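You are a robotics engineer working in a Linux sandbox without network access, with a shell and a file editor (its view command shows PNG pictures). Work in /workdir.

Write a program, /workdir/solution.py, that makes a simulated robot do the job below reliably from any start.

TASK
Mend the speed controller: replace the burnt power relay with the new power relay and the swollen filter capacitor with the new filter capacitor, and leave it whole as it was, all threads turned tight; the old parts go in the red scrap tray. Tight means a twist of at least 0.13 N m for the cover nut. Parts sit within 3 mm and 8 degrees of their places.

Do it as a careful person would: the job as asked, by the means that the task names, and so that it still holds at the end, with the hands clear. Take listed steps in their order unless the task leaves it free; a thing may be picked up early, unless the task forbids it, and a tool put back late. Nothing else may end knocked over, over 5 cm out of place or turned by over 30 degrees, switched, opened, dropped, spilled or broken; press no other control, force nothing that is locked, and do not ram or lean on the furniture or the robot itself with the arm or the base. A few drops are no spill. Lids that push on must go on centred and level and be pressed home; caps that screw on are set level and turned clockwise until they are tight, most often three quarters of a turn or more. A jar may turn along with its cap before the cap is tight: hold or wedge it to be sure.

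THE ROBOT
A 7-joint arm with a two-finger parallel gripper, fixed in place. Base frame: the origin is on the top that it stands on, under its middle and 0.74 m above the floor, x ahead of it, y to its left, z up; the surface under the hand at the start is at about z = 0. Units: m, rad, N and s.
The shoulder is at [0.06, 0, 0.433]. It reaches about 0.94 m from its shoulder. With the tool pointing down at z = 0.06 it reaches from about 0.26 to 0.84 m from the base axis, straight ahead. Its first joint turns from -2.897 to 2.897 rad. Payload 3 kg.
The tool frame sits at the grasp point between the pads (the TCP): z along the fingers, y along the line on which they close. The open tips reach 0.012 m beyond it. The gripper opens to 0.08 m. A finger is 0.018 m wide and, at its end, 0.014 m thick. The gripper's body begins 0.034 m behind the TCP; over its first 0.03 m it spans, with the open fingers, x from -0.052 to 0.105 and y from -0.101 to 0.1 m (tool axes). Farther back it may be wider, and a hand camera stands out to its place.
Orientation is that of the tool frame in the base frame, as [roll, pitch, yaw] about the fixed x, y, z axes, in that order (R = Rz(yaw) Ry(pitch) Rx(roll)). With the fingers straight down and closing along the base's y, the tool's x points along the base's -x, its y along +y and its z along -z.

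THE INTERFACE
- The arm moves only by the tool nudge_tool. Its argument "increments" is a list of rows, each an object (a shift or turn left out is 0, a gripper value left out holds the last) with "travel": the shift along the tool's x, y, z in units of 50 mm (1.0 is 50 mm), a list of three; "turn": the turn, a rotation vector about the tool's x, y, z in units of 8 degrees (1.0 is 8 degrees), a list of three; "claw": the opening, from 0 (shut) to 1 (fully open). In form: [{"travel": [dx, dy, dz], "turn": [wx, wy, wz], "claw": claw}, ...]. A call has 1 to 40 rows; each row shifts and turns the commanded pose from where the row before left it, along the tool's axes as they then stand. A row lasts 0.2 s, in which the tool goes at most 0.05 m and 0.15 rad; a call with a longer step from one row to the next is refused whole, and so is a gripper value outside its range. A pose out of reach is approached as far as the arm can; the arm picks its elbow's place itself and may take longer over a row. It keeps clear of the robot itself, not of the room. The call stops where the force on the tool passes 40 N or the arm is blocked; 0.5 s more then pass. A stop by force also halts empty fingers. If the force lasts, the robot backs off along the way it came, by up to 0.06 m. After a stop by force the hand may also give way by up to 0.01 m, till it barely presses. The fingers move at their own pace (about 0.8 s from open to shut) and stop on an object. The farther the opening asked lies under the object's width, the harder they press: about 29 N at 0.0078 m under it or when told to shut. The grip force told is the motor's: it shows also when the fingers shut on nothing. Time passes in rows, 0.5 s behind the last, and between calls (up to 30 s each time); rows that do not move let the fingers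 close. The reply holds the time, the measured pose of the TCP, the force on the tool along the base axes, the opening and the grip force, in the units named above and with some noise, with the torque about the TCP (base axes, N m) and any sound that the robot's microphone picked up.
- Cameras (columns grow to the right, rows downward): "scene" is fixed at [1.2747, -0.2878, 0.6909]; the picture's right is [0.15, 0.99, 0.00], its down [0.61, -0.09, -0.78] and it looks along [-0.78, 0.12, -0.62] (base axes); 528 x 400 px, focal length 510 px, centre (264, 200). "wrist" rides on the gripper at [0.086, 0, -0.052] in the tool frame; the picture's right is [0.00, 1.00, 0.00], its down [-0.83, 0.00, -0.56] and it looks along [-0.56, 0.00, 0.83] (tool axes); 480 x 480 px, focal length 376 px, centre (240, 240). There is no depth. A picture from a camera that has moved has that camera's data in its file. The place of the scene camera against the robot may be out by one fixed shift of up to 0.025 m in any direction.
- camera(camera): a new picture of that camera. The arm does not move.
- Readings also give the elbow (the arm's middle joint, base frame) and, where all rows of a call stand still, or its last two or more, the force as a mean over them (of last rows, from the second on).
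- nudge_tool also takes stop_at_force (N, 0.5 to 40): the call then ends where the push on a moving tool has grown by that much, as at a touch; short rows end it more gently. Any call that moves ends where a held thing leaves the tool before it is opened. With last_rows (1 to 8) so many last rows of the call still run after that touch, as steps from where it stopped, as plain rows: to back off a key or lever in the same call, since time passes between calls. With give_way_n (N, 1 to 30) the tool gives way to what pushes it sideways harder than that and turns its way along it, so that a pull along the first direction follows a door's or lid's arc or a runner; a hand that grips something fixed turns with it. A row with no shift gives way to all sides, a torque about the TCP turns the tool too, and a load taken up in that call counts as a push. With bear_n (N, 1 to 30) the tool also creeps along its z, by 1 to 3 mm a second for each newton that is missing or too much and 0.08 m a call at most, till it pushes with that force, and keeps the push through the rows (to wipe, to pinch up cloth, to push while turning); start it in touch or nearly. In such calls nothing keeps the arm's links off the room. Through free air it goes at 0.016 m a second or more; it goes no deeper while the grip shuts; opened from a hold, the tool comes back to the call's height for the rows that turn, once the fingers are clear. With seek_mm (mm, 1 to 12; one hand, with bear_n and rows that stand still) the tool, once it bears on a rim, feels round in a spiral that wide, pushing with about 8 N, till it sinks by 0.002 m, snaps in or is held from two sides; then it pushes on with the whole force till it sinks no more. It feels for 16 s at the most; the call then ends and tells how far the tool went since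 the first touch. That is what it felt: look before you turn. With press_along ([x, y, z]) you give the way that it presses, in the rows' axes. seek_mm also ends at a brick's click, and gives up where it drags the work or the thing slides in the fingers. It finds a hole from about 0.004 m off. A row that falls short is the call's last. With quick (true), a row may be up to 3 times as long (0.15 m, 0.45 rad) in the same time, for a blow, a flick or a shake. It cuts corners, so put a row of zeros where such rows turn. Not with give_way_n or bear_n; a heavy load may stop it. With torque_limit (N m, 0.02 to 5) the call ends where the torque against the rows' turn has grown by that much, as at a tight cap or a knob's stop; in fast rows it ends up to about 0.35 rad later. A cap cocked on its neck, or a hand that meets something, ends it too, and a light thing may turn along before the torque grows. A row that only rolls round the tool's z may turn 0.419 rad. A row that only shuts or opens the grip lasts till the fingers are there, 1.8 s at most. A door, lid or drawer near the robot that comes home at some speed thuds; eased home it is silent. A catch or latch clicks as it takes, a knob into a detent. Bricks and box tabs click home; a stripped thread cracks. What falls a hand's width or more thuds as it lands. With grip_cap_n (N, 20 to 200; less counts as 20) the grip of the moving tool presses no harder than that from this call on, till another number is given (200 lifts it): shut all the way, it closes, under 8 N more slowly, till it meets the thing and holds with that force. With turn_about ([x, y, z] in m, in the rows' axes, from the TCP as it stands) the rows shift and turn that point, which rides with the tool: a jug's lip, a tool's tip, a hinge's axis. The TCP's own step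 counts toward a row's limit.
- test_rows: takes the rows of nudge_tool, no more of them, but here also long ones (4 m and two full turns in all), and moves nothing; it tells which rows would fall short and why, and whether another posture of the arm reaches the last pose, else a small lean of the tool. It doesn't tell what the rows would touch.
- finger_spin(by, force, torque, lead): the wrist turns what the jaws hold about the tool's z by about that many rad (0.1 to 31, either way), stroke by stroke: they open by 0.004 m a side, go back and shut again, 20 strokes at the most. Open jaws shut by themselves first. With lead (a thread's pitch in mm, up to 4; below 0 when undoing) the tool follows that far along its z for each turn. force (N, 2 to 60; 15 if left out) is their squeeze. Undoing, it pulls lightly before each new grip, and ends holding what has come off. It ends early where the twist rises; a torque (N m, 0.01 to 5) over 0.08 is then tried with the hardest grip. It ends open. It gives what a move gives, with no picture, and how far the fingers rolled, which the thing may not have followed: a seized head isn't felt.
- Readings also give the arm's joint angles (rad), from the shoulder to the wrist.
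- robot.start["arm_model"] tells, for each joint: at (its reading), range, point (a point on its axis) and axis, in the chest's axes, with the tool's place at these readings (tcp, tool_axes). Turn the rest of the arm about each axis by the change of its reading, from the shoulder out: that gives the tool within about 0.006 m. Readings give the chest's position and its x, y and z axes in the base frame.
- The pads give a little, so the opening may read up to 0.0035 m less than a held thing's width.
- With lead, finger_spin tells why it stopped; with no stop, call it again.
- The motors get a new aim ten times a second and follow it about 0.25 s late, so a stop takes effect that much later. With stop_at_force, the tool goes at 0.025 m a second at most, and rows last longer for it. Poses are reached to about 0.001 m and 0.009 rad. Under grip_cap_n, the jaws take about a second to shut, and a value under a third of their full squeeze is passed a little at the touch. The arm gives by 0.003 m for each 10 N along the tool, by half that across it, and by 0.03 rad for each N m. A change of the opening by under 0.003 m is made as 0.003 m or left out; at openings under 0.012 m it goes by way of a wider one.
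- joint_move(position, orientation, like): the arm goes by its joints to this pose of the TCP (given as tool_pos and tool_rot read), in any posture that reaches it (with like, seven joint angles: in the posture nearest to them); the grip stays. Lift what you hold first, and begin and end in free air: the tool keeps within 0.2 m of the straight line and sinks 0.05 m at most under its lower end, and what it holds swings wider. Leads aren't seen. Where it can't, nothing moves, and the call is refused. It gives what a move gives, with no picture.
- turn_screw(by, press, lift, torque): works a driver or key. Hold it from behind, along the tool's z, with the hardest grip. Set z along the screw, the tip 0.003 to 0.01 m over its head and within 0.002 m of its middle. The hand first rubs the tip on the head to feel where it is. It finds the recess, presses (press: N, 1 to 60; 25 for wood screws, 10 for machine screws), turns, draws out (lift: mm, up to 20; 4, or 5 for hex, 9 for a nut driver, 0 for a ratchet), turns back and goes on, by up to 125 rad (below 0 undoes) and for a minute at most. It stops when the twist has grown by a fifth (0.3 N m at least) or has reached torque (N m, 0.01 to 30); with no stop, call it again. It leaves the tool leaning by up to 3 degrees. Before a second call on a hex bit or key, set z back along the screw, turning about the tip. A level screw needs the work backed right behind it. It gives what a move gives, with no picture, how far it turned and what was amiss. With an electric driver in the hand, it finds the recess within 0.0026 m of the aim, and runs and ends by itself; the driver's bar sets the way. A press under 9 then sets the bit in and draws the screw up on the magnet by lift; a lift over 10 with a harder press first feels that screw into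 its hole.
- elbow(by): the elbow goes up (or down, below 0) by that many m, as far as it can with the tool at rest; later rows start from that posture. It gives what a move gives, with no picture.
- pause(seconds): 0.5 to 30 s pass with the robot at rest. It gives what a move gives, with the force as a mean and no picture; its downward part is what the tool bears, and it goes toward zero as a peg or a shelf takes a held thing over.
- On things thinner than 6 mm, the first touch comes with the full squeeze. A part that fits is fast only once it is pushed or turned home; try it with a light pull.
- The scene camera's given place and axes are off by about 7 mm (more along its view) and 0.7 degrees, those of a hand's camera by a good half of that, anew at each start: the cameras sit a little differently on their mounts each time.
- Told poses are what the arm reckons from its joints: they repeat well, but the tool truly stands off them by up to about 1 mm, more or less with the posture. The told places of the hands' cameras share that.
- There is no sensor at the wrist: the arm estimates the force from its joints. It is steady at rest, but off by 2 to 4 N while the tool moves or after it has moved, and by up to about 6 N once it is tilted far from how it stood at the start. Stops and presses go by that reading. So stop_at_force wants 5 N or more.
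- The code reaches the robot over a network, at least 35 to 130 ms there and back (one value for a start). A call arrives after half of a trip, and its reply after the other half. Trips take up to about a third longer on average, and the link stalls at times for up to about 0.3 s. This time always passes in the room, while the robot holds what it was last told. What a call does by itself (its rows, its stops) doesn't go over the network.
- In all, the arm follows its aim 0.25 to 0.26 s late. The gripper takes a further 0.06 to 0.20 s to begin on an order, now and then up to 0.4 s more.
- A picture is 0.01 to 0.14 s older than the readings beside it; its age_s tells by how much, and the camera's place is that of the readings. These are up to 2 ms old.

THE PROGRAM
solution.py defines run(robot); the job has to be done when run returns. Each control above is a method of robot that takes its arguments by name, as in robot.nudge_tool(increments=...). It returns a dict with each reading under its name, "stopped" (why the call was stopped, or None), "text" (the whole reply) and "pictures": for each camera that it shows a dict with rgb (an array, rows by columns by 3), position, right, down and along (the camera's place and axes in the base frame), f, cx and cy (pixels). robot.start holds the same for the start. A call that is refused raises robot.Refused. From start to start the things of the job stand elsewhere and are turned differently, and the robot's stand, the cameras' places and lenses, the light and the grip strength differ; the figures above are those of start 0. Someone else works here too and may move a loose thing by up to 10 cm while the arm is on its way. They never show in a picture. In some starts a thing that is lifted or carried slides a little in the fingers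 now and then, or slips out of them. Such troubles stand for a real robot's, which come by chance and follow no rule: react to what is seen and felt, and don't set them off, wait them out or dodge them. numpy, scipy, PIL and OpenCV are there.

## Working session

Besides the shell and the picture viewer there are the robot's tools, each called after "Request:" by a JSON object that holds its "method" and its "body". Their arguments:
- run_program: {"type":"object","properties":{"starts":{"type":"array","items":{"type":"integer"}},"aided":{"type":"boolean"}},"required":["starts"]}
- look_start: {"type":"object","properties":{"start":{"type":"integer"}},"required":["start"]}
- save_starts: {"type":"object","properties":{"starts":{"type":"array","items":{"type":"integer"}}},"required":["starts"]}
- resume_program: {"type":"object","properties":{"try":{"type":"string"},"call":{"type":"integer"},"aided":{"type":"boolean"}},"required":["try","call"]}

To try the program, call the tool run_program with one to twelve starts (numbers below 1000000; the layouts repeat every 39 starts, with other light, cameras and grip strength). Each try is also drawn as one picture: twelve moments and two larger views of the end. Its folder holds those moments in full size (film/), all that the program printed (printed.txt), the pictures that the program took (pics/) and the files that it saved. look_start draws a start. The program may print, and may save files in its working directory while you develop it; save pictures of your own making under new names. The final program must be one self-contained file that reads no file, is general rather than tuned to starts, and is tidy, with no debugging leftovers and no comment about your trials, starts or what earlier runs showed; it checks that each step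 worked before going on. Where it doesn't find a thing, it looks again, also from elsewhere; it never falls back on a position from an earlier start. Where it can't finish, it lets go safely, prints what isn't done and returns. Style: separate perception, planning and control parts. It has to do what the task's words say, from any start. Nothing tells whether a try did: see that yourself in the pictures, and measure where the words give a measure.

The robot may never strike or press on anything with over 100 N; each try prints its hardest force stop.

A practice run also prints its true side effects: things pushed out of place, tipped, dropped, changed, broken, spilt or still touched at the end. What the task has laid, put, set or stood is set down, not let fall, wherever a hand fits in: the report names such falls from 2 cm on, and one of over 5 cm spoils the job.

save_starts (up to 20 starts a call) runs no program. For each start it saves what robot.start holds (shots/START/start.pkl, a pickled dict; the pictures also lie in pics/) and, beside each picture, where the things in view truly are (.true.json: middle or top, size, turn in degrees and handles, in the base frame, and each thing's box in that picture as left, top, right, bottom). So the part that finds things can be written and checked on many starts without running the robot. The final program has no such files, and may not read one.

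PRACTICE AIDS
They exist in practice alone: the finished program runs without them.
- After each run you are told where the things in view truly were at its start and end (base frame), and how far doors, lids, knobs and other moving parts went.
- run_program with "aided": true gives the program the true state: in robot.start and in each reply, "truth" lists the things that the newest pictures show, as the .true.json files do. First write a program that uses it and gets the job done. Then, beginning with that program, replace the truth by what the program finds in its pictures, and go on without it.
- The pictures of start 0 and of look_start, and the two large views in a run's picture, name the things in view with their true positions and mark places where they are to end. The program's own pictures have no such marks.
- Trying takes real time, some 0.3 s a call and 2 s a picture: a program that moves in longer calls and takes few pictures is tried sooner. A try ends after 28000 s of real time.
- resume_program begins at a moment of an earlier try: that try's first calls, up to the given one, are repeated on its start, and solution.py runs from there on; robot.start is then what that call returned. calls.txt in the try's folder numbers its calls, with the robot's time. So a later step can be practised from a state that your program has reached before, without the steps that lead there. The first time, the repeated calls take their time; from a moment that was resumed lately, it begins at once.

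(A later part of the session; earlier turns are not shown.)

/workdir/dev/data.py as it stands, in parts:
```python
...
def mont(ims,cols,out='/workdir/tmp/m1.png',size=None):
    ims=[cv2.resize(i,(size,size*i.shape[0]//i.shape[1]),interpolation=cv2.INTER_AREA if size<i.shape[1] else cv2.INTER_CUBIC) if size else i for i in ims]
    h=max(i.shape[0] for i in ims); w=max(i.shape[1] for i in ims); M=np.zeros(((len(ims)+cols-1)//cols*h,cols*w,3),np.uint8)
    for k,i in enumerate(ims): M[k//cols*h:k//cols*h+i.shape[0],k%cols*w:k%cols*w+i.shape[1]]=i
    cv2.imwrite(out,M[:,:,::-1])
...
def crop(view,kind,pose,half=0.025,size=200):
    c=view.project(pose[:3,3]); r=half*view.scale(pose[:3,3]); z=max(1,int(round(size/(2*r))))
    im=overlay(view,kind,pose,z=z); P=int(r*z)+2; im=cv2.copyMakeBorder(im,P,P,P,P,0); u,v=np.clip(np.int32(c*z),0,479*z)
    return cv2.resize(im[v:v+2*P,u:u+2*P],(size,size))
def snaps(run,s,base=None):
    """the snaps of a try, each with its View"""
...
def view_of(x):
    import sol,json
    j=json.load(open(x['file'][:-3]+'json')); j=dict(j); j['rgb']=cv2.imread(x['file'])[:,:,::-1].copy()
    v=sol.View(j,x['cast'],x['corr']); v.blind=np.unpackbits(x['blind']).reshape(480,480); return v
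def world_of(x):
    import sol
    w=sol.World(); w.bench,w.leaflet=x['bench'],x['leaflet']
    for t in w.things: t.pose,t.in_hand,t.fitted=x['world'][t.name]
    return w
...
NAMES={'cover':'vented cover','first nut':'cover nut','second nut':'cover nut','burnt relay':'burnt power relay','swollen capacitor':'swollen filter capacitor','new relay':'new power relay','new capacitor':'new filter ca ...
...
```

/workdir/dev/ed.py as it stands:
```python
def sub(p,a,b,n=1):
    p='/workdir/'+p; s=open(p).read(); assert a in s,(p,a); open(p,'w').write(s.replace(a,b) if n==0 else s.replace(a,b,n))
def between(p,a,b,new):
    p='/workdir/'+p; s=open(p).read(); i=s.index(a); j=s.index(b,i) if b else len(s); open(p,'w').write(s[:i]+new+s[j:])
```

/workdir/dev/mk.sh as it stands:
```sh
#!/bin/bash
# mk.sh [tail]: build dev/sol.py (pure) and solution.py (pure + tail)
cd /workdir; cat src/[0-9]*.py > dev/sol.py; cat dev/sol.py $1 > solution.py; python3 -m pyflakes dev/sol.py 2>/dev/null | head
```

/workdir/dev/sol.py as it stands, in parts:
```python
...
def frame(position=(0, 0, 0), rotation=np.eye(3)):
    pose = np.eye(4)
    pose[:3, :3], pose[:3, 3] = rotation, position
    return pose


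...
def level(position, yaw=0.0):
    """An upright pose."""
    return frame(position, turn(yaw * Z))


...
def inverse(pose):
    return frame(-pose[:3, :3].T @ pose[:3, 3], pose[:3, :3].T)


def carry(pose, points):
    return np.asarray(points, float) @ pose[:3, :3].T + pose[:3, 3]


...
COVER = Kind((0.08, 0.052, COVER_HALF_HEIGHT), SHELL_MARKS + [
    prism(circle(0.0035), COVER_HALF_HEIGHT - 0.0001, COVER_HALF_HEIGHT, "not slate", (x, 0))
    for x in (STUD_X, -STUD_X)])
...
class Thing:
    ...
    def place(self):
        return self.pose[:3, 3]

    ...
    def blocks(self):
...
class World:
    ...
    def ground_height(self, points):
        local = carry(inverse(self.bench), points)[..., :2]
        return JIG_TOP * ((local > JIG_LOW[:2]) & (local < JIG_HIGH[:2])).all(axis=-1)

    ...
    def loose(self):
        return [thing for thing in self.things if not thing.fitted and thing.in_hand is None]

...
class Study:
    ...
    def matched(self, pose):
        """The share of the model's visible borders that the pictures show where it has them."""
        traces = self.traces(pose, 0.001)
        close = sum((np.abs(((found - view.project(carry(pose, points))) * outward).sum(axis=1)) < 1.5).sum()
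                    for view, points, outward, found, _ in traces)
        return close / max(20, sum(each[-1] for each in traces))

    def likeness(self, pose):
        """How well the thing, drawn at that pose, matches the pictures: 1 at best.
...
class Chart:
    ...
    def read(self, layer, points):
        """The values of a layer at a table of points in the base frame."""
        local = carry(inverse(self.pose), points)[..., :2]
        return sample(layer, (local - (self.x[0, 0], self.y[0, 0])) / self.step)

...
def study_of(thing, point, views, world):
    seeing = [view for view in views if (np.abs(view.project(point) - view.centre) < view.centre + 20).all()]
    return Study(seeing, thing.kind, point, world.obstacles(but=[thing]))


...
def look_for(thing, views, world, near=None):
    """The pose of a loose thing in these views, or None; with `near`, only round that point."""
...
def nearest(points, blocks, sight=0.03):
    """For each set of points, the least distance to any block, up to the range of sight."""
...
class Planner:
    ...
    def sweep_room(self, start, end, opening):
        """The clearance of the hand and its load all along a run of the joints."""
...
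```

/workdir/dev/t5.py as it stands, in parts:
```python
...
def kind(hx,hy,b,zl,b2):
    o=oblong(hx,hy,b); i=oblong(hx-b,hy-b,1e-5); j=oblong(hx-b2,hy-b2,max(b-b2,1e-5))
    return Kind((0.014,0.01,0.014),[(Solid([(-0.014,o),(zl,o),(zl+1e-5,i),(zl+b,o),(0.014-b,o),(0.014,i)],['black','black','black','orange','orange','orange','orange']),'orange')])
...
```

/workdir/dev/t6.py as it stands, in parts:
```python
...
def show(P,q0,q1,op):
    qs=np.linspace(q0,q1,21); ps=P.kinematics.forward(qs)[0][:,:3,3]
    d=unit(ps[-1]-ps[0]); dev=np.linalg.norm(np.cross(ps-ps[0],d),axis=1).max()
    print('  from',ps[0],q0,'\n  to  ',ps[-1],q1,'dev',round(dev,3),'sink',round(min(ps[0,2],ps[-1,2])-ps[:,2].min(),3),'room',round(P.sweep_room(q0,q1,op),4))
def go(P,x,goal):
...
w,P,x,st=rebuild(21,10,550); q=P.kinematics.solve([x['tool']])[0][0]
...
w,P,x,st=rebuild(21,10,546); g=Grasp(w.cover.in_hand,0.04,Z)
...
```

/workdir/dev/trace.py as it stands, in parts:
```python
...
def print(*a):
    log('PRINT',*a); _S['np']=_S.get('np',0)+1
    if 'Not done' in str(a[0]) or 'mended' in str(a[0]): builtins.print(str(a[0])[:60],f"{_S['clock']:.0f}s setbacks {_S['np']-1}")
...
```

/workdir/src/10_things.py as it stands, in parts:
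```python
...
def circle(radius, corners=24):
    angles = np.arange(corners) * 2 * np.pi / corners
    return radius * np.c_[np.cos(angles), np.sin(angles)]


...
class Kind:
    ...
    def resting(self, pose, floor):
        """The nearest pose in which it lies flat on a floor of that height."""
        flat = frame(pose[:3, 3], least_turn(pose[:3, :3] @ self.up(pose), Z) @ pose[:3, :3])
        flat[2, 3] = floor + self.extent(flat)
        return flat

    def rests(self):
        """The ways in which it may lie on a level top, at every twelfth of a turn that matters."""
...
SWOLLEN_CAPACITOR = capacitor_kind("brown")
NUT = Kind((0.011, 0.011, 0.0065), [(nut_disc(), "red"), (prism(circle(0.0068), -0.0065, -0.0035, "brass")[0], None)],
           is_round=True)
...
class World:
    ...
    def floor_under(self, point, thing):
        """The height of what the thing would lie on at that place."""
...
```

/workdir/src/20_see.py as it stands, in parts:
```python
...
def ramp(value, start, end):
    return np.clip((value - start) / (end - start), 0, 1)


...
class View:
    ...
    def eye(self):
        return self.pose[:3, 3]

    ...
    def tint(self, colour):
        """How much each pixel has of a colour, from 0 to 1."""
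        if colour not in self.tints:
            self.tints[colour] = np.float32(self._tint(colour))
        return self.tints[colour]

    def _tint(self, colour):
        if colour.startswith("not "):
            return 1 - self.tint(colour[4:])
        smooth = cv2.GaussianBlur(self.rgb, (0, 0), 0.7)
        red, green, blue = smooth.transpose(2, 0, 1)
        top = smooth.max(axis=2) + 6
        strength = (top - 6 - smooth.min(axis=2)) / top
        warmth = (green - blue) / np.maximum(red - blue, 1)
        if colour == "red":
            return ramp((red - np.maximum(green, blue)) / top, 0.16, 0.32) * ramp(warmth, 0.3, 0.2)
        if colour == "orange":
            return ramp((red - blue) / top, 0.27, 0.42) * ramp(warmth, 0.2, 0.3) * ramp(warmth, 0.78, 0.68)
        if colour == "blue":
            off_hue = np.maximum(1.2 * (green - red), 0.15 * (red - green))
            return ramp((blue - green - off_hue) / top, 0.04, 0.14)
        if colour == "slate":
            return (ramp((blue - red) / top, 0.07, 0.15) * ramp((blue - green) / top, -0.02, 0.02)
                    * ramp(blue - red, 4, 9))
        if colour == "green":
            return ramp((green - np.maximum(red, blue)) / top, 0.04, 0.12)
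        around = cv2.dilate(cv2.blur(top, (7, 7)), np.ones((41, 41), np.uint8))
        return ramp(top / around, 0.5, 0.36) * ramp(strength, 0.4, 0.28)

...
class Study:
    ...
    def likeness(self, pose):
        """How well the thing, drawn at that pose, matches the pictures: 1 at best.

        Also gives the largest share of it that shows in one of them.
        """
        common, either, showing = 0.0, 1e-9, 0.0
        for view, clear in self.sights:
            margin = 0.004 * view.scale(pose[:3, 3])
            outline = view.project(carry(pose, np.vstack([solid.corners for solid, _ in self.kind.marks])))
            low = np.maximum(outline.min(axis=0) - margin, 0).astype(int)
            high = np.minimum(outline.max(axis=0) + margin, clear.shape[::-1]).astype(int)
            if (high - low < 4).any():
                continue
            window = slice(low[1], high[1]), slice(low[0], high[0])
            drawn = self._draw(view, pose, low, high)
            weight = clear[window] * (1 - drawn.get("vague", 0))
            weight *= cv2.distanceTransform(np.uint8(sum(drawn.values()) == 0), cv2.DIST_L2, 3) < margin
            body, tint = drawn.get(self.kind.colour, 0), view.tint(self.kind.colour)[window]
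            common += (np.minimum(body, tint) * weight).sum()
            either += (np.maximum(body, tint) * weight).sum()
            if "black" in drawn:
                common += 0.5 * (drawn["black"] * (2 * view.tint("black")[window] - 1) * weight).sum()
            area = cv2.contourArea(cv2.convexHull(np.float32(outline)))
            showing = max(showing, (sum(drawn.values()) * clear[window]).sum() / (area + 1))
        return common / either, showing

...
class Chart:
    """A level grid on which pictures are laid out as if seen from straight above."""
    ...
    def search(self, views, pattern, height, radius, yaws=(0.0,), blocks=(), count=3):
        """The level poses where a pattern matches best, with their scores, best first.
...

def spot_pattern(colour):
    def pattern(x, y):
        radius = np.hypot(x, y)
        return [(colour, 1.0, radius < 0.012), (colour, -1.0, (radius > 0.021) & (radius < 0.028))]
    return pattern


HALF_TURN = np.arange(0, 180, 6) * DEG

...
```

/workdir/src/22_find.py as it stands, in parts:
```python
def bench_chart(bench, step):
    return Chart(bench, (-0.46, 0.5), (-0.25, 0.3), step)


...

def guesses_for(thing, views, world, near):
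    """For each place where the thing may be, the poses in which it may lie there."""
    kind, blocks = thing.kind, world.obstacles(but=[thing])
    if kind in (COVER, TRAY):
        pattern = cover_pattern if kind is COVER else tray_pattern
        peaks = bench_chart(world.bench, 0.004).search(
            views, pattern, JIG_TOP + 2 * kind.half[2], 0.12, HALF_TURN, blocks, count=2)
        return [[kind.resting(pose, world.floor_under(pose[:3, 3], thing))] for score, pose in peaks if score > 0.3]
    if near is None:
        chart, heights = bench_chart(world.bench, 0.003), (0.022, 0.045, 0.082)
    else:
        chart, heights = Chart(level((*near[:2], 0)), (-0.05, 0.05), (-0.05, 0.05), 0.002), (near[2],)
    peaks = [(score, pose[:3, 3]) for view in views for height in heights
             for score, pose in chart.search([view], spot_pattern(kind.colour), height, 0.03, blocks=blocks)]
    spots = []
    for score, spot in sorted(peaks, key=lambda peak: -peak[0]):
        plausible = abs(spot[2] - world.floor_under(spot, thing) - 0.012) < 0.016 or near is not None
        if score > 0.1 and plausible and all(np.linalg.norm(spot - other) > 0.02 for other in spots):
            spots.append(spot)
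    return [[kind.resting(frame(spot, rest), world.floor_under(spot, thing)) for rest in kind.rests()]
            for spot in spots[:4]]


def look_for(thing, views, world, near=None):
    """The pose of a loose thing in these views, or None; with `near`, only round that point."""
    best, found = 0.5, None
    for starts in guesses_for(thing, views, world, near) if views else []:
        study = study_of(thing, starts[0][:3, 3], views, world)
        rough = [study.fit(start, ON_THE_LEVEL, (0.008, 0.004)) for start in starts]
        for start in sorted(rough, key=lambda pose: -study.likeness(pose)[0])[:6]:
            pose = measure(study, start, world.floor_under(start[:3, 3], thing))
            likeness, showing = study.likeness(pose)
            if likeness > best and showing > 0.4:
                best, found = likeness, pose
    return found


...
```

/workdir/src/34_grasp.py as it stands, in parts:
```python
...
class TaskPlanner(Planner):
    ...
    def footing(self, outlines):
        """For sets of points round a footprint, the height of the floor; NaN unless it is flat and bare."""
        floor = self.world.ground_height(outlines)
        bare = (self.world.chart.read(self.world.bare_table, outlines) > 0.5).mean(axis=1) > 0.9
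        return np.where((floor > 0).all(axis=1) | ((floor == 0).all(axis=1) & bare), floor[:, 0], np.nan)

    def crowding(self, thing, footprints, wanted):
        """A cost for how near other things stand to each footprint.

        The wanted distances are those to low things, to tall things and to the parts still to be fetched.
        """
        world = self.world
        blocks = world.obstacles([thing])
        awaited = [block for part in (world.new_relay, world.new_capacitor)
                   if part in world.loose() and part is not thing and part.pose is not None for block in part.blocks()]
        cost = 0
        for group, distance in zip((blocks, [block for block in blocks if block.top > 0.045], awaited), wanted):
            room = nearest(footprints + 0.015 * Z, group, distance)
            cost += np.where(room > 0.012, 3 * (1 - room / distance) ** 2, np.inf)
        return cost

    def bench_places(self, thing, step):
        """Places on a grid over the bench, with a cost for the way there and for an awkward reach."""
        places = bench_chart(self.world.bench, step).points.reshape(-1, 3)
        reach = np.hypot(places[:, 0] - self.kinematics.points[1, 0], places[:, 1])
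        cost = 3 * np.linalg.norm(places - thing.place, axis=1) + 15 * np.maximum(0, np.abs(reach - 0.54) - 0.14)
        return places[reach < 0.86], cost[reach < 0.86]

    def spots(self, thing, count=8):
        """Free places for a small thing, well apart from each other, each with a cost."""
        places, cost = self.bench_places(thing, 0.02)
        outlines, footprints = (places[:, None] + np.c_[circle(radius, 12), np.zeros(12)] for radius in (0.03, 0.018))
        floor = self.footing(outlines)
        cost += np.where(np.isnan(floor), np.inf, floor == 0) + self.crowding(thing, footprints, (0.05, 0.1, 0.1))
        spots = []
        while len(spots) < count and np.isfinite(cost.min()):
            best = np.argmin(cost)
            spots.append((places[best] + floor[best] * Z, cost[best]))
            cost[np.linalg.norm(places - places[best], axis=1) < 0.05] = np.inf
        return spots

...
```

```bash
cd /workdir/dev; python - <<'E'
from ed import *
sub('src/20_see.py','''            return ramp((red - blue) / top, 0.27, 0.42) * ramp(warmth, 0.2, 0.3) * ramp(warmth, 0.78, 0.68)
''','''            return ramp((red - blue) / top, 0.27, 0.42) * ramp(warmth, 0.15, 0.23) * ramp(warmth, 0.78, 0.68)
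        if colour == "brass":
            return np.maximum(ramp((red - blue) / top, 0.2, 0.3) * ramp(warmth, 0.3, 0.45), ramp(green, 225, 245))
''')
sub('src/20_see.py','''        return ramp(top / around, 0.5, 0.36) * ramp(strength, 0.4, 0.28)''','''        return ramp(top / around, 0.5, 0.36) * np.maximum(ramp(strength, 0.4, 0.28), ramp(warmth, 0.2, 0.12))''')
sub('src/20_see.py','''            if "black" in drawn:
                common += 0.5 * (drawn["black"] * (2 * view.tint("black")[window] - 1) * weight).sum()
''','''            for accent in drawn.keys() & {"black", "brass"}:
                common += 0.5 * (drawn[accent] * (2 * view.tint(accent)[window] - 1) * weight).sum()
''')
sub('src/10_things.py','circle(0.0068), -0.0065','circle(0.007), -0.0065')
between('src/22_find.py','    if near is None:\n        chart, heights','def look_for','''    if near is None:
        chart, height = bench_chart(world.bench, 0.003), 0.025
    else:
        chart, height = Chart(level((*near[:2], 0)), (-0.05, 0.05), (-0.05, 0.05), 0.002), near[2]
    peaks = [(score, view, pose[:3, 3]) for view in views
             for score, pose in chart.search([view], spot_pattern(kind), height, 0.03, blocks=blocks, count=4)]
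    spots = []
    for score, view, point in sorted(peaks, key=lambda peak: -peak[0]):
        spot = landing(view.eye, point, thing, world)
        if score > 0.1 and all(np.linalg.norm(spot - other) > 0.012 for other in spots):
            spots.append(spot)
    return [[kind.resting(frame(spot, rest), world.floor_under(spot, thing)) for rest in kind.rests()]
            for spot in spots[:5]]


''')
sub('src/22_find.py','def guesses_for(','''def landing(eye, point, thing, world):
    """Where on the line of sight through a point the middle of a small thing would lie on its floor."""
    for height in np.arange(0.1, 0, -0.002):
        spot = eye + (point - eye) * (height - eye[2]) / (point[2] - eye[2])
        if abs(height - world.floor_under(spot, thing) - thing.kind.half[2]) < 0.002:
            break
    return spot


def guesses_for(''')
between('src/20_see.py','def spot_pattern','HALF_TURN','''def spot_pattern(kind):
    def pattern(x, y):
        radius = np.hypot(x, y)
        colours = (kind.colour, "brass") if kind is NUT else (kind.colour,)
        return [(colour, 1.0, radius < 0.012) for colour in colours] + [
            (colour, -1.0, (radius > 0.021) & (radius < 0.028)) for colour in colours]
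    return pattern


''')
E
./mk.sh; cat t3.py; time python t8.py
```

```text
from data import *
import sol
from sol import *
np.set_printoptions(precision=1,suppress=True)
cal=pickle.load(open('/workdir/tmp/cal.pkl','rb'))
N={'new relay':'new power relay','new capacitor':'new filter capacitor','scrap tray':'scrap tray'}
for s in range(12):
    d=load(19,s); corr,bench,cast=cal[s]
    if s==0: print([x['tag'] for x in d])
    w=World(); w.assume_closed(bench)
    def V(x):
        v=View(x['pic'],cast,corr)
        for f in np.split(finger_points(x['opening']),2): v.shade(v.blind,carry(x['tool'],f))
        return v
    ov=[x for x in d if str(x['tag']).startswith(('over','sweep'))]
    views=[V(x) for x in ov]
    w.chart,w.bare_table,w.leaflet=map_table(views,bench)
    out=[]
    for t in w.loose():
        t.pose=look_for(t,views,w)
        tr=[q for x in ov for q in x['truth'] if q['name']==N[t.name]][0]
        if t.pose is None: out.append(t.name+' LOST'); continue
        out.append(f"{(t.place-tr['centre'])*1000} up{np.degrees(np.arccos(t.pose[2,2])):.0f}/{tr['tilt']} l{study_of(t,t.place,views,w).likeness(t.pose)[0]:.2f}")
    print(s,len(views),' | '.join(out))
0 805 swollen capacitor 3 [ 1.6  1.8 -2. ] up0/0 l0.70 m0.76 gone False worn True [0. 0. 1.]
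0 805 burnt relay 3 [ 2.3  1.9 -0. ] up0/0 l0.66 m0.82 gone False worn True [-0. -0.  1.]
3 899 swollen capacitor 3 [ 1.3 -0.1 -2. ] up0/0 l0.81 m0.85 gone False worn True [ 0. -0.  1.]
3 899 burnt relay 3 [ 0.9 -0.7 -0. ] up0/0 l0.87 m0.90 gone False worn True [-0.  0.  1.]
7 856 swollen capacitor 3 [-0.6 -2.5 -2.2] up9/0 l0.69 m0.69 gone False worn True [0.  0.2 1. ]
7 856 burnt relay 3 [-0.3  0.1 -0. ] up0/0 l0.78 m0.99 gone False worn True [-0.  0.  1.]
11 789 swollen capacitor 3 [ 2.3 -0.5 -2.3] up6/0 l0.63 m0.86 gone False worn True [-0.1  0.   1. ]
11 789 burnt relay 3 [-0.3  1.1 -0. ] up0/0 l0.66 m0.96 gone False worn True [ 0. -0.  1.]
2 401 new capacitor 3 [-0.1 -0.9 -0. ] up90/90 l0.96 m0.83 gone False worn  [ 1.  -0.2  0. ]
9 558 first nut 4 [-1.4 -2.3 -0.5] upnan/180 l0.76 m0.62 gone False worn  [ 0. -0. -1.]
9 570 first nut 4 [-0.6 -0.8 -0.5] up180/180 l1.08 m0.88 gone False worn  [ 0. -0. -1.]
8 205 second nut 9 [-0.5  1.5 -0.5] up180/180 l0.92 m0.80 gone False worn  [-0.  0. -1.]
4 562 first nut 3 [ 0.3 -0.3 -0. ] up90/90 l1.01 m0.85 gone False worn  [-0.6  0.8 -0. ]
4 645 first nut LOST
27 397 new capacitor 2 [-1.4  1.6 -1.5] up8/0 l0.58 m0.84 gone False worn False [ 0.1 -0.1  1. ]
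13 348 new relay 3 [ 0.9 -0.3 -0. ] up0/0 l0.84 m0.99 gone False worn False [0. 0. 1.]/workdir/dev/t8.py:16: RuntimeWarning: invalid value encountered in arccos
  print(s,lo,name,len(views),(p[:3,3]-tr['centre'])*1000,f"up{np.degrees(np.arccos(p[2,2])):.0f}/{tr['tilt']} l{st.likeness(p)[0]:.2f} m{st.matched(p):.2f} gone",has_gone(t,views,w), 'worn',is_worn(t,views) if t.upright and t.kind is not NUT else '', p[:3,2])

real	0m12.012s
user	0m11.865s
sys	0m0.183s
```

```bash
cd /workdir/dev; cat > t11.py <<'E'
from data import *
from sol import *
import sys
np.set_printoptions(precision=0,suppress=True)
run=int(sys.argv[1]); n=bad=0
for s in map(int,sys.argv[2:]):
    S=snaps(run,s); groups=[]; 
    for i,x in enumerate(S):
        if 'overview' in x['by'] and 'find_bench' not in x['by']:
            if groups and groups[-1][-1]==i-1 and len(groups[-1])<3: groups[-1].append(i)
            else: groups.append([i])
    for g in groups[:6]:
        if len(g)<3: continue
        G=[S[i] for i in g]; views=[view_of(x) for x in G]; w=world_of(S[min(g[-1]+1,len(S)-1)])
        for t in w.loose():
            trs=[q for x in G for q in x['truth'] if q['name']==NAMES[t.name]]
            if not trs or t.pose is None: continue
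            keep=t.pose; t.pose=None; p=look_for(t,views,w); t.pose=keep; n+=1
            if p is None: print(s,G[0]['call'],t.name,'LOST',trs[0]['tilt']); bad+=1; continue
            c=p[:3,3]+(0.007*Z if t.kind is COVER else 0); tr=min(trs,key=lambda q:np.linalg.norm(c-q['centre'])); e=(c-tr['centre'])*1000; up=np.degrees(np.arccos(np.clip(p[2,2],-1,1)))
            if np.linalg.norm(e)>5 or abs(up-tr['tilt'])>20: print(s,G[0]['call'],t.name,e,round(up),tr['tilt']); bad+=1
print(n,'bad',bad)
E
(time python t11.py 21 0 1 2 3 4 5 > ../tmp/a.txt 2>&1 &  python t11.py 21 6 7 8 9 10 11 > ../tmp/b.txt 2>&1; wait); cat ../tmp/a.txt ../tmp/b.txt; python t3.py | cut -c1-170
```

```text
0 446 cover LOST 0
0 446 scrap tray [16. 15.  0.] 0 0
0 446 first nut LOST 0
0 446 burnt relay [ 2. -3.  5.] 85 0
0 455 scrap tray LOST 0
0 455 burnt relay LOST 0
1 224 new relay [ 1.  1. -5.] 99 107
1 355 burnt relay [-1. -4. -1.] 89 0
2 158 new relay [4. 3. 4.] 90 90
2 187 new relay LOST 90
2 404 swollen capacitor [-27. 171. -10.] 90 0
2 413 cover [ 20. -99.   0.] 0 0
2 413 swollen capacitor [-27. 172. -10.] 90 0
2 422 cover LOST 0
2 422 scrap tray LOST 0
3 469 burnt relay [-3.  0. -4.] 90 0
3 478 first nut LOST 0
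3 487 scrap tray [-11.  12.  -0.] 0 0
4 174 first nut [-1.  1.  2.] 83 0
4 290 second nut LOST 0
5 470 burnt relay [-4. -2. -4.] 90 0
5 479 cover LOST 0
201 bad 22
7 441 cover LOST 0
7 441 first nut LOST 0
7 441 second nut LOST 0
7 450 burnt relay [ 2. -3.  3.] 91 0
8 233 first nut [-1.  1.  4.] 90 0
9 468 cover LOST 0
9 468 scrap tray [-2. 21.  0.] 0 0
9 468 burnt relay [-2. -0.  6.] 87 0
10 183 scrap tray LOST 0
10 183 first nut [  98. -353.   -4.] 90 0
10 183 second nut [  98. -353.   -4.] 90 0
10 183 new relay LOST 90
10 183 new capacitor LOST 90
10 496 cover [ 69. -68.   0.] 0 0
10 496 second nut [ 149. -381.   -8.] 180 0
11 427 first nut [ 311. -306.    4.] 90 0
11 427 second nut [ 311. -306.    4.] 90 0
11 436 scrap tray [-17.   8.  -0.] 0 0
11 436 burnt relay [-21. -57.   0.] 90 0
189 bad 19
['scene0', 'over', 'over', 'over', 'cal', 'cal', 'cal', 'cal', 'cal', 'scene', 'new power relay', 'new power relay', 'new power relay', 'new filter capacitor', 'new filte
0 3 [ 2.5  2.3 -0. ] up0/0 l0.99 | [-0.2  9.3  1.8] up88/90 l0.92 | [ 2.6  1.6 -0. ] up90/90 l0.93
1 3 [ 0.9 -0.9 -0. ] up0/0 l0.98 | [ 2.8 -0.5 -1.7] up100/107 l1.13 | [ 1.6 -1.3 -0. ] up90/90 l0.94
2 3 [ 0.2  0.7 -0. ] up0/0 l0.99 | [4.2 3.8 4. ] up90/90 l0.82 | [ 0.3  0.4 -0. ] up90/90 l0.97
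3 3 [-0.1 -0.3 -0. ] up0/0 l0.99 | [ 1.1  0.1 -0. ] up90/90 l1.00 | [ 0.3 -0.6 -0. ] up90/90 l0.96
4 3 [ 0.5 -0.1  0. ] up0/0 l0.99 | [ 0.3  1.  -0. ] up90/90 l0.98 | [ 0.6  0.3 -0. ] up90/90 l0.95
5 3 [-0.4 -1.  -0. ] up0/0 l0.99 | [ 0.6  0.3 -0. ] up90/90 l0.92 | [-0.  -0.5 -0. ] up90/90 l0.95
6 3 [-1.  -0.3 -0. ] up0/0 l0.99 | [-0.1 -0.8 -0. ] up90/90 l0.96 | [-1.  -0.7 -3.4] up92/90 l0.95
7 3 [-0.   0.5 -0. ] up0/0 l0.99 | [0.  0.2 0. ] up90/90 l1.00 | [ 0.2  0.1 -0. ] up90/90 l0.96
8 3 [ 0.6  2.  -0. ] up0/0 l0.98 | [-0.8  0.8  0. ] up90/90 l1.01 | [-0.9  1.9 -0. ] up90/90 l0.91
9 3 [-0.8 -0.4  0. ] up0/0 l0.99 | [-2.  -0.  -0.8] up93/90 l0.97 | [-2.  -0.1 -1.6] up75/71 l0.78
10 3 [ 1.2  1.5 -0. ] up0/0 l0.99 | [0.4 1.6 0. ] up90/90 l1.14 | [ 0.7  1.2 -0. ] up90/90 l0.97
11 3 [-0.  -0.4 -0. ] up0/0 l0.99 | [ 0.3  1.2 -1.2] up92/90 l1.01 | [-0.3  0.3 -0. ] up0/0 l0.59
real	1m24.980s
user	1m22.686s
sys	0m0.169s
```

```bash
cd /workdir/dev; cat > t12.py <<'E'
from data import *
from sol import *
import sys
np.set_printoptions(precision=2,suppress=True)
ims=[]
for s,c,name in ((10,183,'first nut'),(10,496,'second nut'),(11,427,'first nut'),(4,174,'first nut'),(8,233,'first nut'),(11,436,'burnt relay'),(0,446,'burnt relay'),(3,469,'burnt relay')):
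    S=snaps(21,s); i=[k for k,x in enumerate(S) if x['call']==c][0]; G=S[i:i+3]; views=[view_of(x) for x in G]; w=world_of(S[i+3])
    t=[t for t in w.things if t.name==name][0]; keep=t.pose; t.pose=None; p=look_for(t,views,w); st=study_of(t,p[:3,3],views,w)
    print(s,c,carry(inverse(w.bench),p[:3,3]),np.array(st.likeness(p)),round(st.matched(p),2),'known',np.array(study_of(t,keep[:3,3],views,w).likeness(keep)),len(st.sights))
    for v,_ in st.sights[:2]: ims.append(crop(v,t.kind,p,0.04,180))
mont(ims,8)
E
python t12.py
```

```text
10 183 [0.44 0.23 0.01] [0.69 0.7 ] 0.0 known [0. 0.] 1
10 496 [0.42 0.28 0.01] [0.78 0.58] 0.0 known [0. 0.] 1
11 427 [0.28 0.27 0.01] [0.64 0.75] 0.0 known [0.9  0.42] 1
4 174 [ 0.06 -0.17  0.01] [0.84 1.14] 0.76 known [0.82 1.12] 3
8 233 [0.34 0.01 0.01] [0.88 1.11] 0.83 known [0.8  1.08] 1
11 436 [0.25 0.04 0.03] [1.79 0.76] 0.15 known [0.85 1.05] 1
0 446 [0.15 0.04 0.03] [0.75 1.06] 0.87 known [0.72 1.07] 2
3 469 [0.22 0.03 0.02] [0.68 1.08] 0.88 known [0.64 1.09] 2
```

View /workdir/tmp/m1.png

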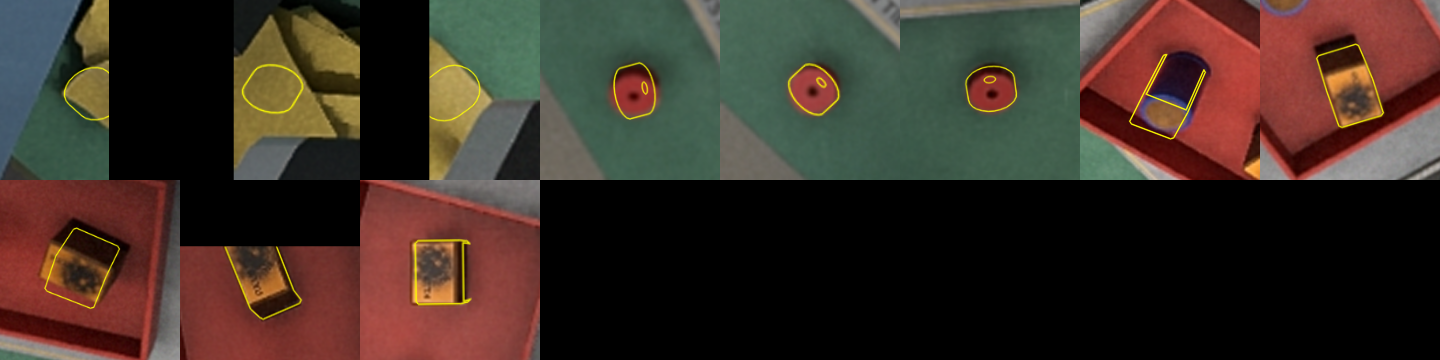

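```bash
cd /workdir/dev; python - <<'E'
from ed import *
sub('src/20_see.py','''        common, either, showing = 0.0, 1e-9, 0.0
''','''        common, either, accents, whole, showing = 0.0, 1e-9, 0.0, 1e-9, 0.0
''')
sub('src/20_see.py','''                common += 0.5 * (drawn[accent] * (2 * view.tint(accent)[window] - 1) * weight).sum()
''','''                accents += (drawn[accent] * (2 * view.tint(accent)[window] - 1) * weight).sum()
            whole += (sum(drawn.values()) * weight).sum()
''')
sub('src/20_see.py','return common / either, showing','return common / either * (1 + 0.7 * accents / whole), showing')
sub('src/20_see.py','matches the pictures: 1 at best.','matches the pictures: about 1 at best.')
E
./mk.sh; python t8.py 2>/dev/null | cut -c1-110; (time python t11.py 21 0 1 2 3 4 5 > ../tmp/a.txt 2>&1 &  python t11.py 21 6 7 8 9 10 11 > ../tmp/b.txt 2>&1; wait); cat ../tmp/a.txt ../tmp/b.txt | grep -v LOST
```

```text
0 805 swollen capacitor 3 [ 1.6  1.8 -2. ] up0/0 l0.70 m0.76 gone False worn True [0. 0. 1.]
0 805 burnt relay 3 [ 2.3  1.9 -0. ] up0/0 l0.66 m0.82 gone False worn True [-0. -0.  1.]
3 899 swollen capacitor 3 [ 1.3 -0.1 -2. ] up0/0 l0.81 m0.85 gone False worn True [ 0. -0.  1.]
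3 899 burnt relay 3 [ 0.9 -0.7 -0. ] up0/0 l0.86 m0.90 gone False worn True [-0.  0.  1.]
7 856 swollen capacitor 3 [-0.6 -2.5 -2.2] up9/0 l0.69 m0.69 gone False worn True [0.  0.2 1. ]
7 856 burnt relay 3 [-0.3  0.1 -0. ] up0/0 l0.78 m0.99 gone False worn True [-0.  0.  1.]
11 789 swollen capacitor 3 [ 2.3 -0.5 -2.3] up6/0 l0.63 m0.86 gone False worn True [-0.1  0.   1. ]
11 789 burnt relay 3 [-0.3  1.1 -0. ] up0/0 l0.67 m0.96 gone False worn True [ 0. -0.  1.]
2 401 new capacitor 3 [-0.1 -0.9 -0. ] up90/90 l0.96 m0.83 gone False worn  [ 1.  -0.2  0. ]
9 558 first nut 4 [-1.4 -2.3 -0.5] upnan/180 l0.65 m0.62 gone False worn  [ 0. -0. -1.]
9 570 first nut 4 [-0.6 -0.8 -0.5] up180/180 l0.98 m0.88 gone False worn  [ 0. -0. -1.]
8 205 second nut 9 [-0.5  1.5 -0.5] up180/180 l0.79 m0.80 gone False worn  [-0.  0. -1.]
4 562 first nut 3 [ 0.3 -0.3 -0. ] up90/90 l1.01 m0.85 gone False worn  [-0.6  0.8 -0. ]
4 645 first nut LOST
27 397 new capacitor 2 [-1.4  1.6 -1.5] up8/0 l0.58 m0.84 gone False worn False [ 0.1 -0.1  1. ]
13 348 new relay 3 [ 0.9 -0.3 -0. ] up0/0 l0.84 m0.99 gone False worn False [0. 0. 1.]
0 446 scrap tray [16. 15.  0.] 0 0
0 446 burnt relay [ 2. -3.  5.] 85 0
1 224 new relay [ 1.  1. -5.] 99 107
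1 355 burnt relay [-1. -4. -1.] 89 0
2 158 new relay [4. 3. 4.] 90 90
2 404 swollen capacitor [-27. 171. -10.] 90 0
2 413 cover [ 20. -99.   0.] 0 0
2 413 swollen capacitor [-27. 172. -10.] 90 0
3 469 burnt relay [-3.  0. -4.] 90 0
3 487 scrap tray [-11.  12.  -0.] 0 0
4 174 first nut [-1.  1.  2.] 83 0
5 470 burnt relay [-4. -2. -4.] 90 0
201 bad 22
7 450 burnt relay [ 2. -3.  3.] 91 0
8 224 first nut [-2.  2.  4.] 90 0
8 233 first nut [-1.  1.  4.] 90 0
9 468 scrap tray [-2. 21.  0.] 0 0
10 496 cover [ 69. -68.   0.] 0 0
11 436 scrap tray [-17.   8.  -0.] 0 0
189 bad 18
real	1m17.109s
user	1m16.332s
sys	0m0.111s
```

```bash
cd /workdir/dev; python - <<'E'
from ed import *
sub('src/34_grasp.py','''        places, cost = self.bench_places(thing, 0.02)
        outlines, footprints = (places[:, None] + np.c_[circle(radius, 12), np.zeros(12)] for radius in (0.03, 0.018))
        floor = self.footing(outlines)
        cost += np.where(np.isnan(floor), np.inf, floor == 0) + self.crowding(thing, footprints, (0.05, 0.1, 0.1))
''','''        world = self.world
        places, cost = self.bench_places(thing, 0.02)
        footprints, outlines, verges = (places[:, None] + np.c_[circle(radius, 12), np.zeros(12)]
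                                        for radius in (0.018, 0.025, 0.075))
        floor = self.footing(outlines)
        cost += np.where(np.isnan(floor), np.inf, floor == 0) + self.crowding(thing, footprints, (0.05, 0.1, 0.1))
        brink = (world.ground_height(verges) == 0) & (world.chart.read(world.bare_table, verges) < 0.5)
        cost += 2 * brink.mean(axis=1)
        if thing.kind is NUT and world.tray.pose is not None:
            ways = np.linspace(places, thing.place, 20, axis=1) * [1, 1, 0]
            cost += 2.5 * (nearest(ways + world.tray.place[2] * Z, world.tray.blocks()) < 0.02)
''')
sub('src/34_grasp.py','''        """Free places for a small thing, well apart from each other, each with a cost."""''','''        """Free places for a small thing, well apart from each other, each with a cost.

        The table's edge is shunned, and a red nut is rather not carried over the red tray.
        """''')
sub('dev/t6.py',"round(P.sweep_room(q0,q1,op),4)","round(P.sweep_room(q0,q1,op).min(),4)")
E
./mk.sh; python t6.py; cat plansim.py
```

```text
10 survey
  from [0.025 0.401 0.16 ] [ 1.143  0.251  0.425  2.683 -0.411  0.252 -3.548] 
  to   [0.119 0.435 0.331] [ 1.437 -0.265 -0.     2.758 -0.034  0.353 -3.072] dev 0.017 sink 0.0 room 0.03
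10 seat
  from [0.025 0.401 0.105] [ 1.333  0.437  0.187  2.611 -0.64   0.128 -3.364] 
  to   [0.025 0.401 0.155] [ 1.148  0.268  0.411  2.678 -0.446  0.242 -3.523] dev 0.002 sink 0.0 room 0.0279
  from [0.025 0.401 0.155] [ 1.148  0.268  0.411  2.678 -0.446  0.242 -3.523] 
  to   [0.336 0.599 0.18 ] [ 1.139  0.675  0.     1.768  0.006  0.699 -2.799] dev 0.034 sink 0.0 room 0.0148
  from [0.336 0.599 0.18 ] [ 1.139  0.675  0.     1.768  0.006  0.699 -2.799] 
  to   [0.336 0.599 0.165] [ 1.139  0.704  0.     1.762  0.006  0.676 -2.799] dev 0.0 sink 0.0 room 0.012
6 269 new relay 2.2220238674674824
  from [ 0.642 -0.184  0.06 ] [ 0.334  0.995 -0.568  2.061 -0.042 -0.082  1.15 ] 
  to   [ 0.642 -0.184  0.135] [ 0.382  0.793 -0.64   2.162 -0.153  0.003  1.168] dev 0.002 sink 0.0 room 0.03
  from [ 0.642 -0.184  0.135] [ 0.382  0.793 -0.64   2.162 -0.153  0.003  1.168] 
  to   [ 0.649 -0.183  0.135] [-0.084  0.912  0.     1.546 -0.845  1.315 -0.634] dev 0.064 sink 0.056 room 0.03
  from [ 0.649 -0.183  0.135] [-0.084  0.912  0.     1.546 -0.845  1.315 -0.634] 
  to   [ 0.649 -0.183  0.063] [-0.082  1.081 -0.008  1.436 -0.854  1.271 -0.592] dev 0.001 sink 0.0 room 0.03
6 283 new relay 2.1223782617478824
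  from [ 0.716 -0.448  0.311] [-0.678  0.774  0.003  1.332  0.7    0.83   1.689] 
  to   [ 0.648 -0.182  0.062] [-0.081  1.081 -0.008  1.439 -0.854  1.268 -0.582] dev 0.027 sink 0.0 room 0.03
4 283 new relay 2.2481218355168573
  from [0.616 0.514 0.059] [ 0.891  1.237 -0.019  1.168 -1.2    0.886 -0.974] 
  to   [0.614 0.513 0.064] [ 0.825  1.118 -0.09   1.378 -0.976  0.391  1.672] dev 0.005 sink 0.005 room 0.0125
4 581 first nut 1.5398368000751752
  from [0.388 0.297 0.059] [ 1.     0.732 -0.022  2.185 -1.086  0.947 -0.27 ] 
  to   [0.38  0.275 0.063] [ 0.748  0.643 -0.004  2.237 -0.19   0.726 -3.255] dev 0.01 sink 0.003 room 0.0173
4 621 first nut 1.3109424500726465
  from [0.488 0.281 0.289] [ 0.587  0.178 -0.     2.204 -0.025  0.934 -3.231] 
  to   [0.379 0.274 0.061] [ 0.758  0.677 -0.003  2.175 -0.193  0.836 -3.245] dev 0.015 sink 0.0 room 0.03
import sys,json,time,glob,pickle; sys.path.insert(0,'/workdir/dev')
from sol import *
def setup(s,rng):
    st=pickle.load(open(f'/workdir/shots/{s}/start.pkl','rb')); T={}
    for f in glob.glob(f'/workdir/shots/{s}/**/*.true.json',recursive=True):
        j=json.load(open(f)); j=j['things'] if isinstance(j,dict) else j
        for t in j: T.setdefault(t['name'],t)
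    w=World(); c=T['vented cover']; b=level((*c['centre'][:2],0),c['yaw']*DEG)
    if b[:2,0]@b[:2,3]>0: b=b@level((0,0,0),np.pi)
    w.assume_closed(b); w.chart=bench_chart(b,0.003); x,y=w.chart.x,w.chart.y
    w.bare_table=np.float32((abs(x)<0.48)&(y>-0.21)&(y<0.15)&~((abs(x)<0.305)&(y>-0.135)&(y<0.12)))
    w.leaflet=b@frame((0,0.14,0),turn(-LEAFLET_LEAN*X))
    t=T.get('scrap tray'); w.tray.pose=level(t['centre'],t['yaw']*DEG) if t else b@frame((0.19,0.02,0.019))
    for th,n in ((w.new_relay,'new power relay'),(w.new_capacitor,'new filter capacitor')):
        t=T.get(n) or dict(centre=carry(b,(0.15 if th is w.new_relay else 0.22,-0.085,0.02)),tilt=90)
        R=turn((rng.integers(2)*np.pi+t.get('yaw',0)*DEG)*Z)@turn(t['tilt']*DEG*(X if th.kind.is_round or t['centre'][2]<0.02 else Y))
        th.pose=th.kind.resting(frame(t['centre'],R),w.floor_under(np.array(t['centre']),th))
    return w,TaskPlanner(Kinematics(st),w)
def sim(s):
    w,pl=setup(s%39,np.random.default_rng(s)); out=[]; B=lambda p:tuple((carry(inverse(w.bench),p[:3,3])[:2]*100).round().astype(int).tolist())
    class M(Mechanic):
        def __init__(s): s.planner,s.world=pl,w
        def transfer(s,thing,grasps,goals_for):
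            g=pl.choose(thing,grasps,goals_for)
            if not g: r=pl.rank(thing,grasps); out.append(f'x{len(r)}/{len(goals_for(r[0])) if r else 0}'); return False
            a=g.approach(thing.pose); out.append(f'a{g.askew/DEG:.0f}') if g.askew else 0; c,goal=pl.best_goal(thing,g,goals_for(g)); tl=lambda p:int(np.degrees(np.arcsin(p[2,0])))
            out.append(f'{tl(a)}>{tl(g.tool(goal))}{B(goal)}'.replace(' ','')); thing.pose=thing.kind.resting(goal,goal[2,3]-thing.kind.extent(goal)); thing.fitted=False; return True
    m=M(); t0=time.time(); S=[]
    try:
        for n in w.nuts:
            k=pl.strokes(n,n.place); S.append(k); g=Grasp(inverse(k.pose(n.place,k.high))@n.pose,0.022,Z,0); c,goal=pl.best_goal(n,g,m.parking(n)(g)); n.pose=goal; n.fitted=False
            out.append(f'N{k.tilt/DEG:.0f}/{k.span:.1f}{B(goal)}'.replace(' ',''))
        out.append('C'); m.bring(w.cover,m.parking(w.cover))
        for old,new,place,L in ((w.old_relay,w.new_relay,RELAY_PLACE,'R'),(w.old_capacitor,w.new_capacitor,CAPACITOR_PLACE,'K')):
            out.append('|'+L); sp=pl.tray_spots(old); m.bring(old,lambda g:pl.goals_on(sp,old.kind,g)); out[-1]=out[-1].split('(')[0]
            pose=w.bench@frame((*place,BOARD_TOP+new.kind.half[2])); G=[(pose@level((0,0,0),y*DEG),0) for y in (range(0,360,20) if new.kind.is_round else [0])]
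            for i in range(6):
                if new.upright and m.transfer(new,grasps_on(new.kind,new.pose,SMALL_TILTS),lambda g:G): out[-1]=out[-1].split('(')[0]; new.fitted=True; break
                m.lay_better(new)
            else: raise Setback('never')
        seat=w.bench@frame((0,0,COVER_SEAT)); out.append('|')
        if not m.transfer(w.cover,grasps_on(COVER,w.cover.pose,SMALL_TILTS),lambda g:[(seat,0)]): raise Setback('cover')
        out.pop()
        for n,k in zip(w.nuts,S):
            if not pl.rank(n,grasps_on(NUT,n.pose,[k.tilt/DEG])): raise Setback('nut')
    except Setback as e: out.append(f'FAIL {e}')
    return f'{s} '+' '.join(out)+f' {time.time()-t0:.0f}s'
if __name__=='__main__':
    from multiprocessing import Pool
    with Pool(2) as p:
        for r in p.imap(sim,map(int,sys.argv[1:])): print(r,flush=True)
```

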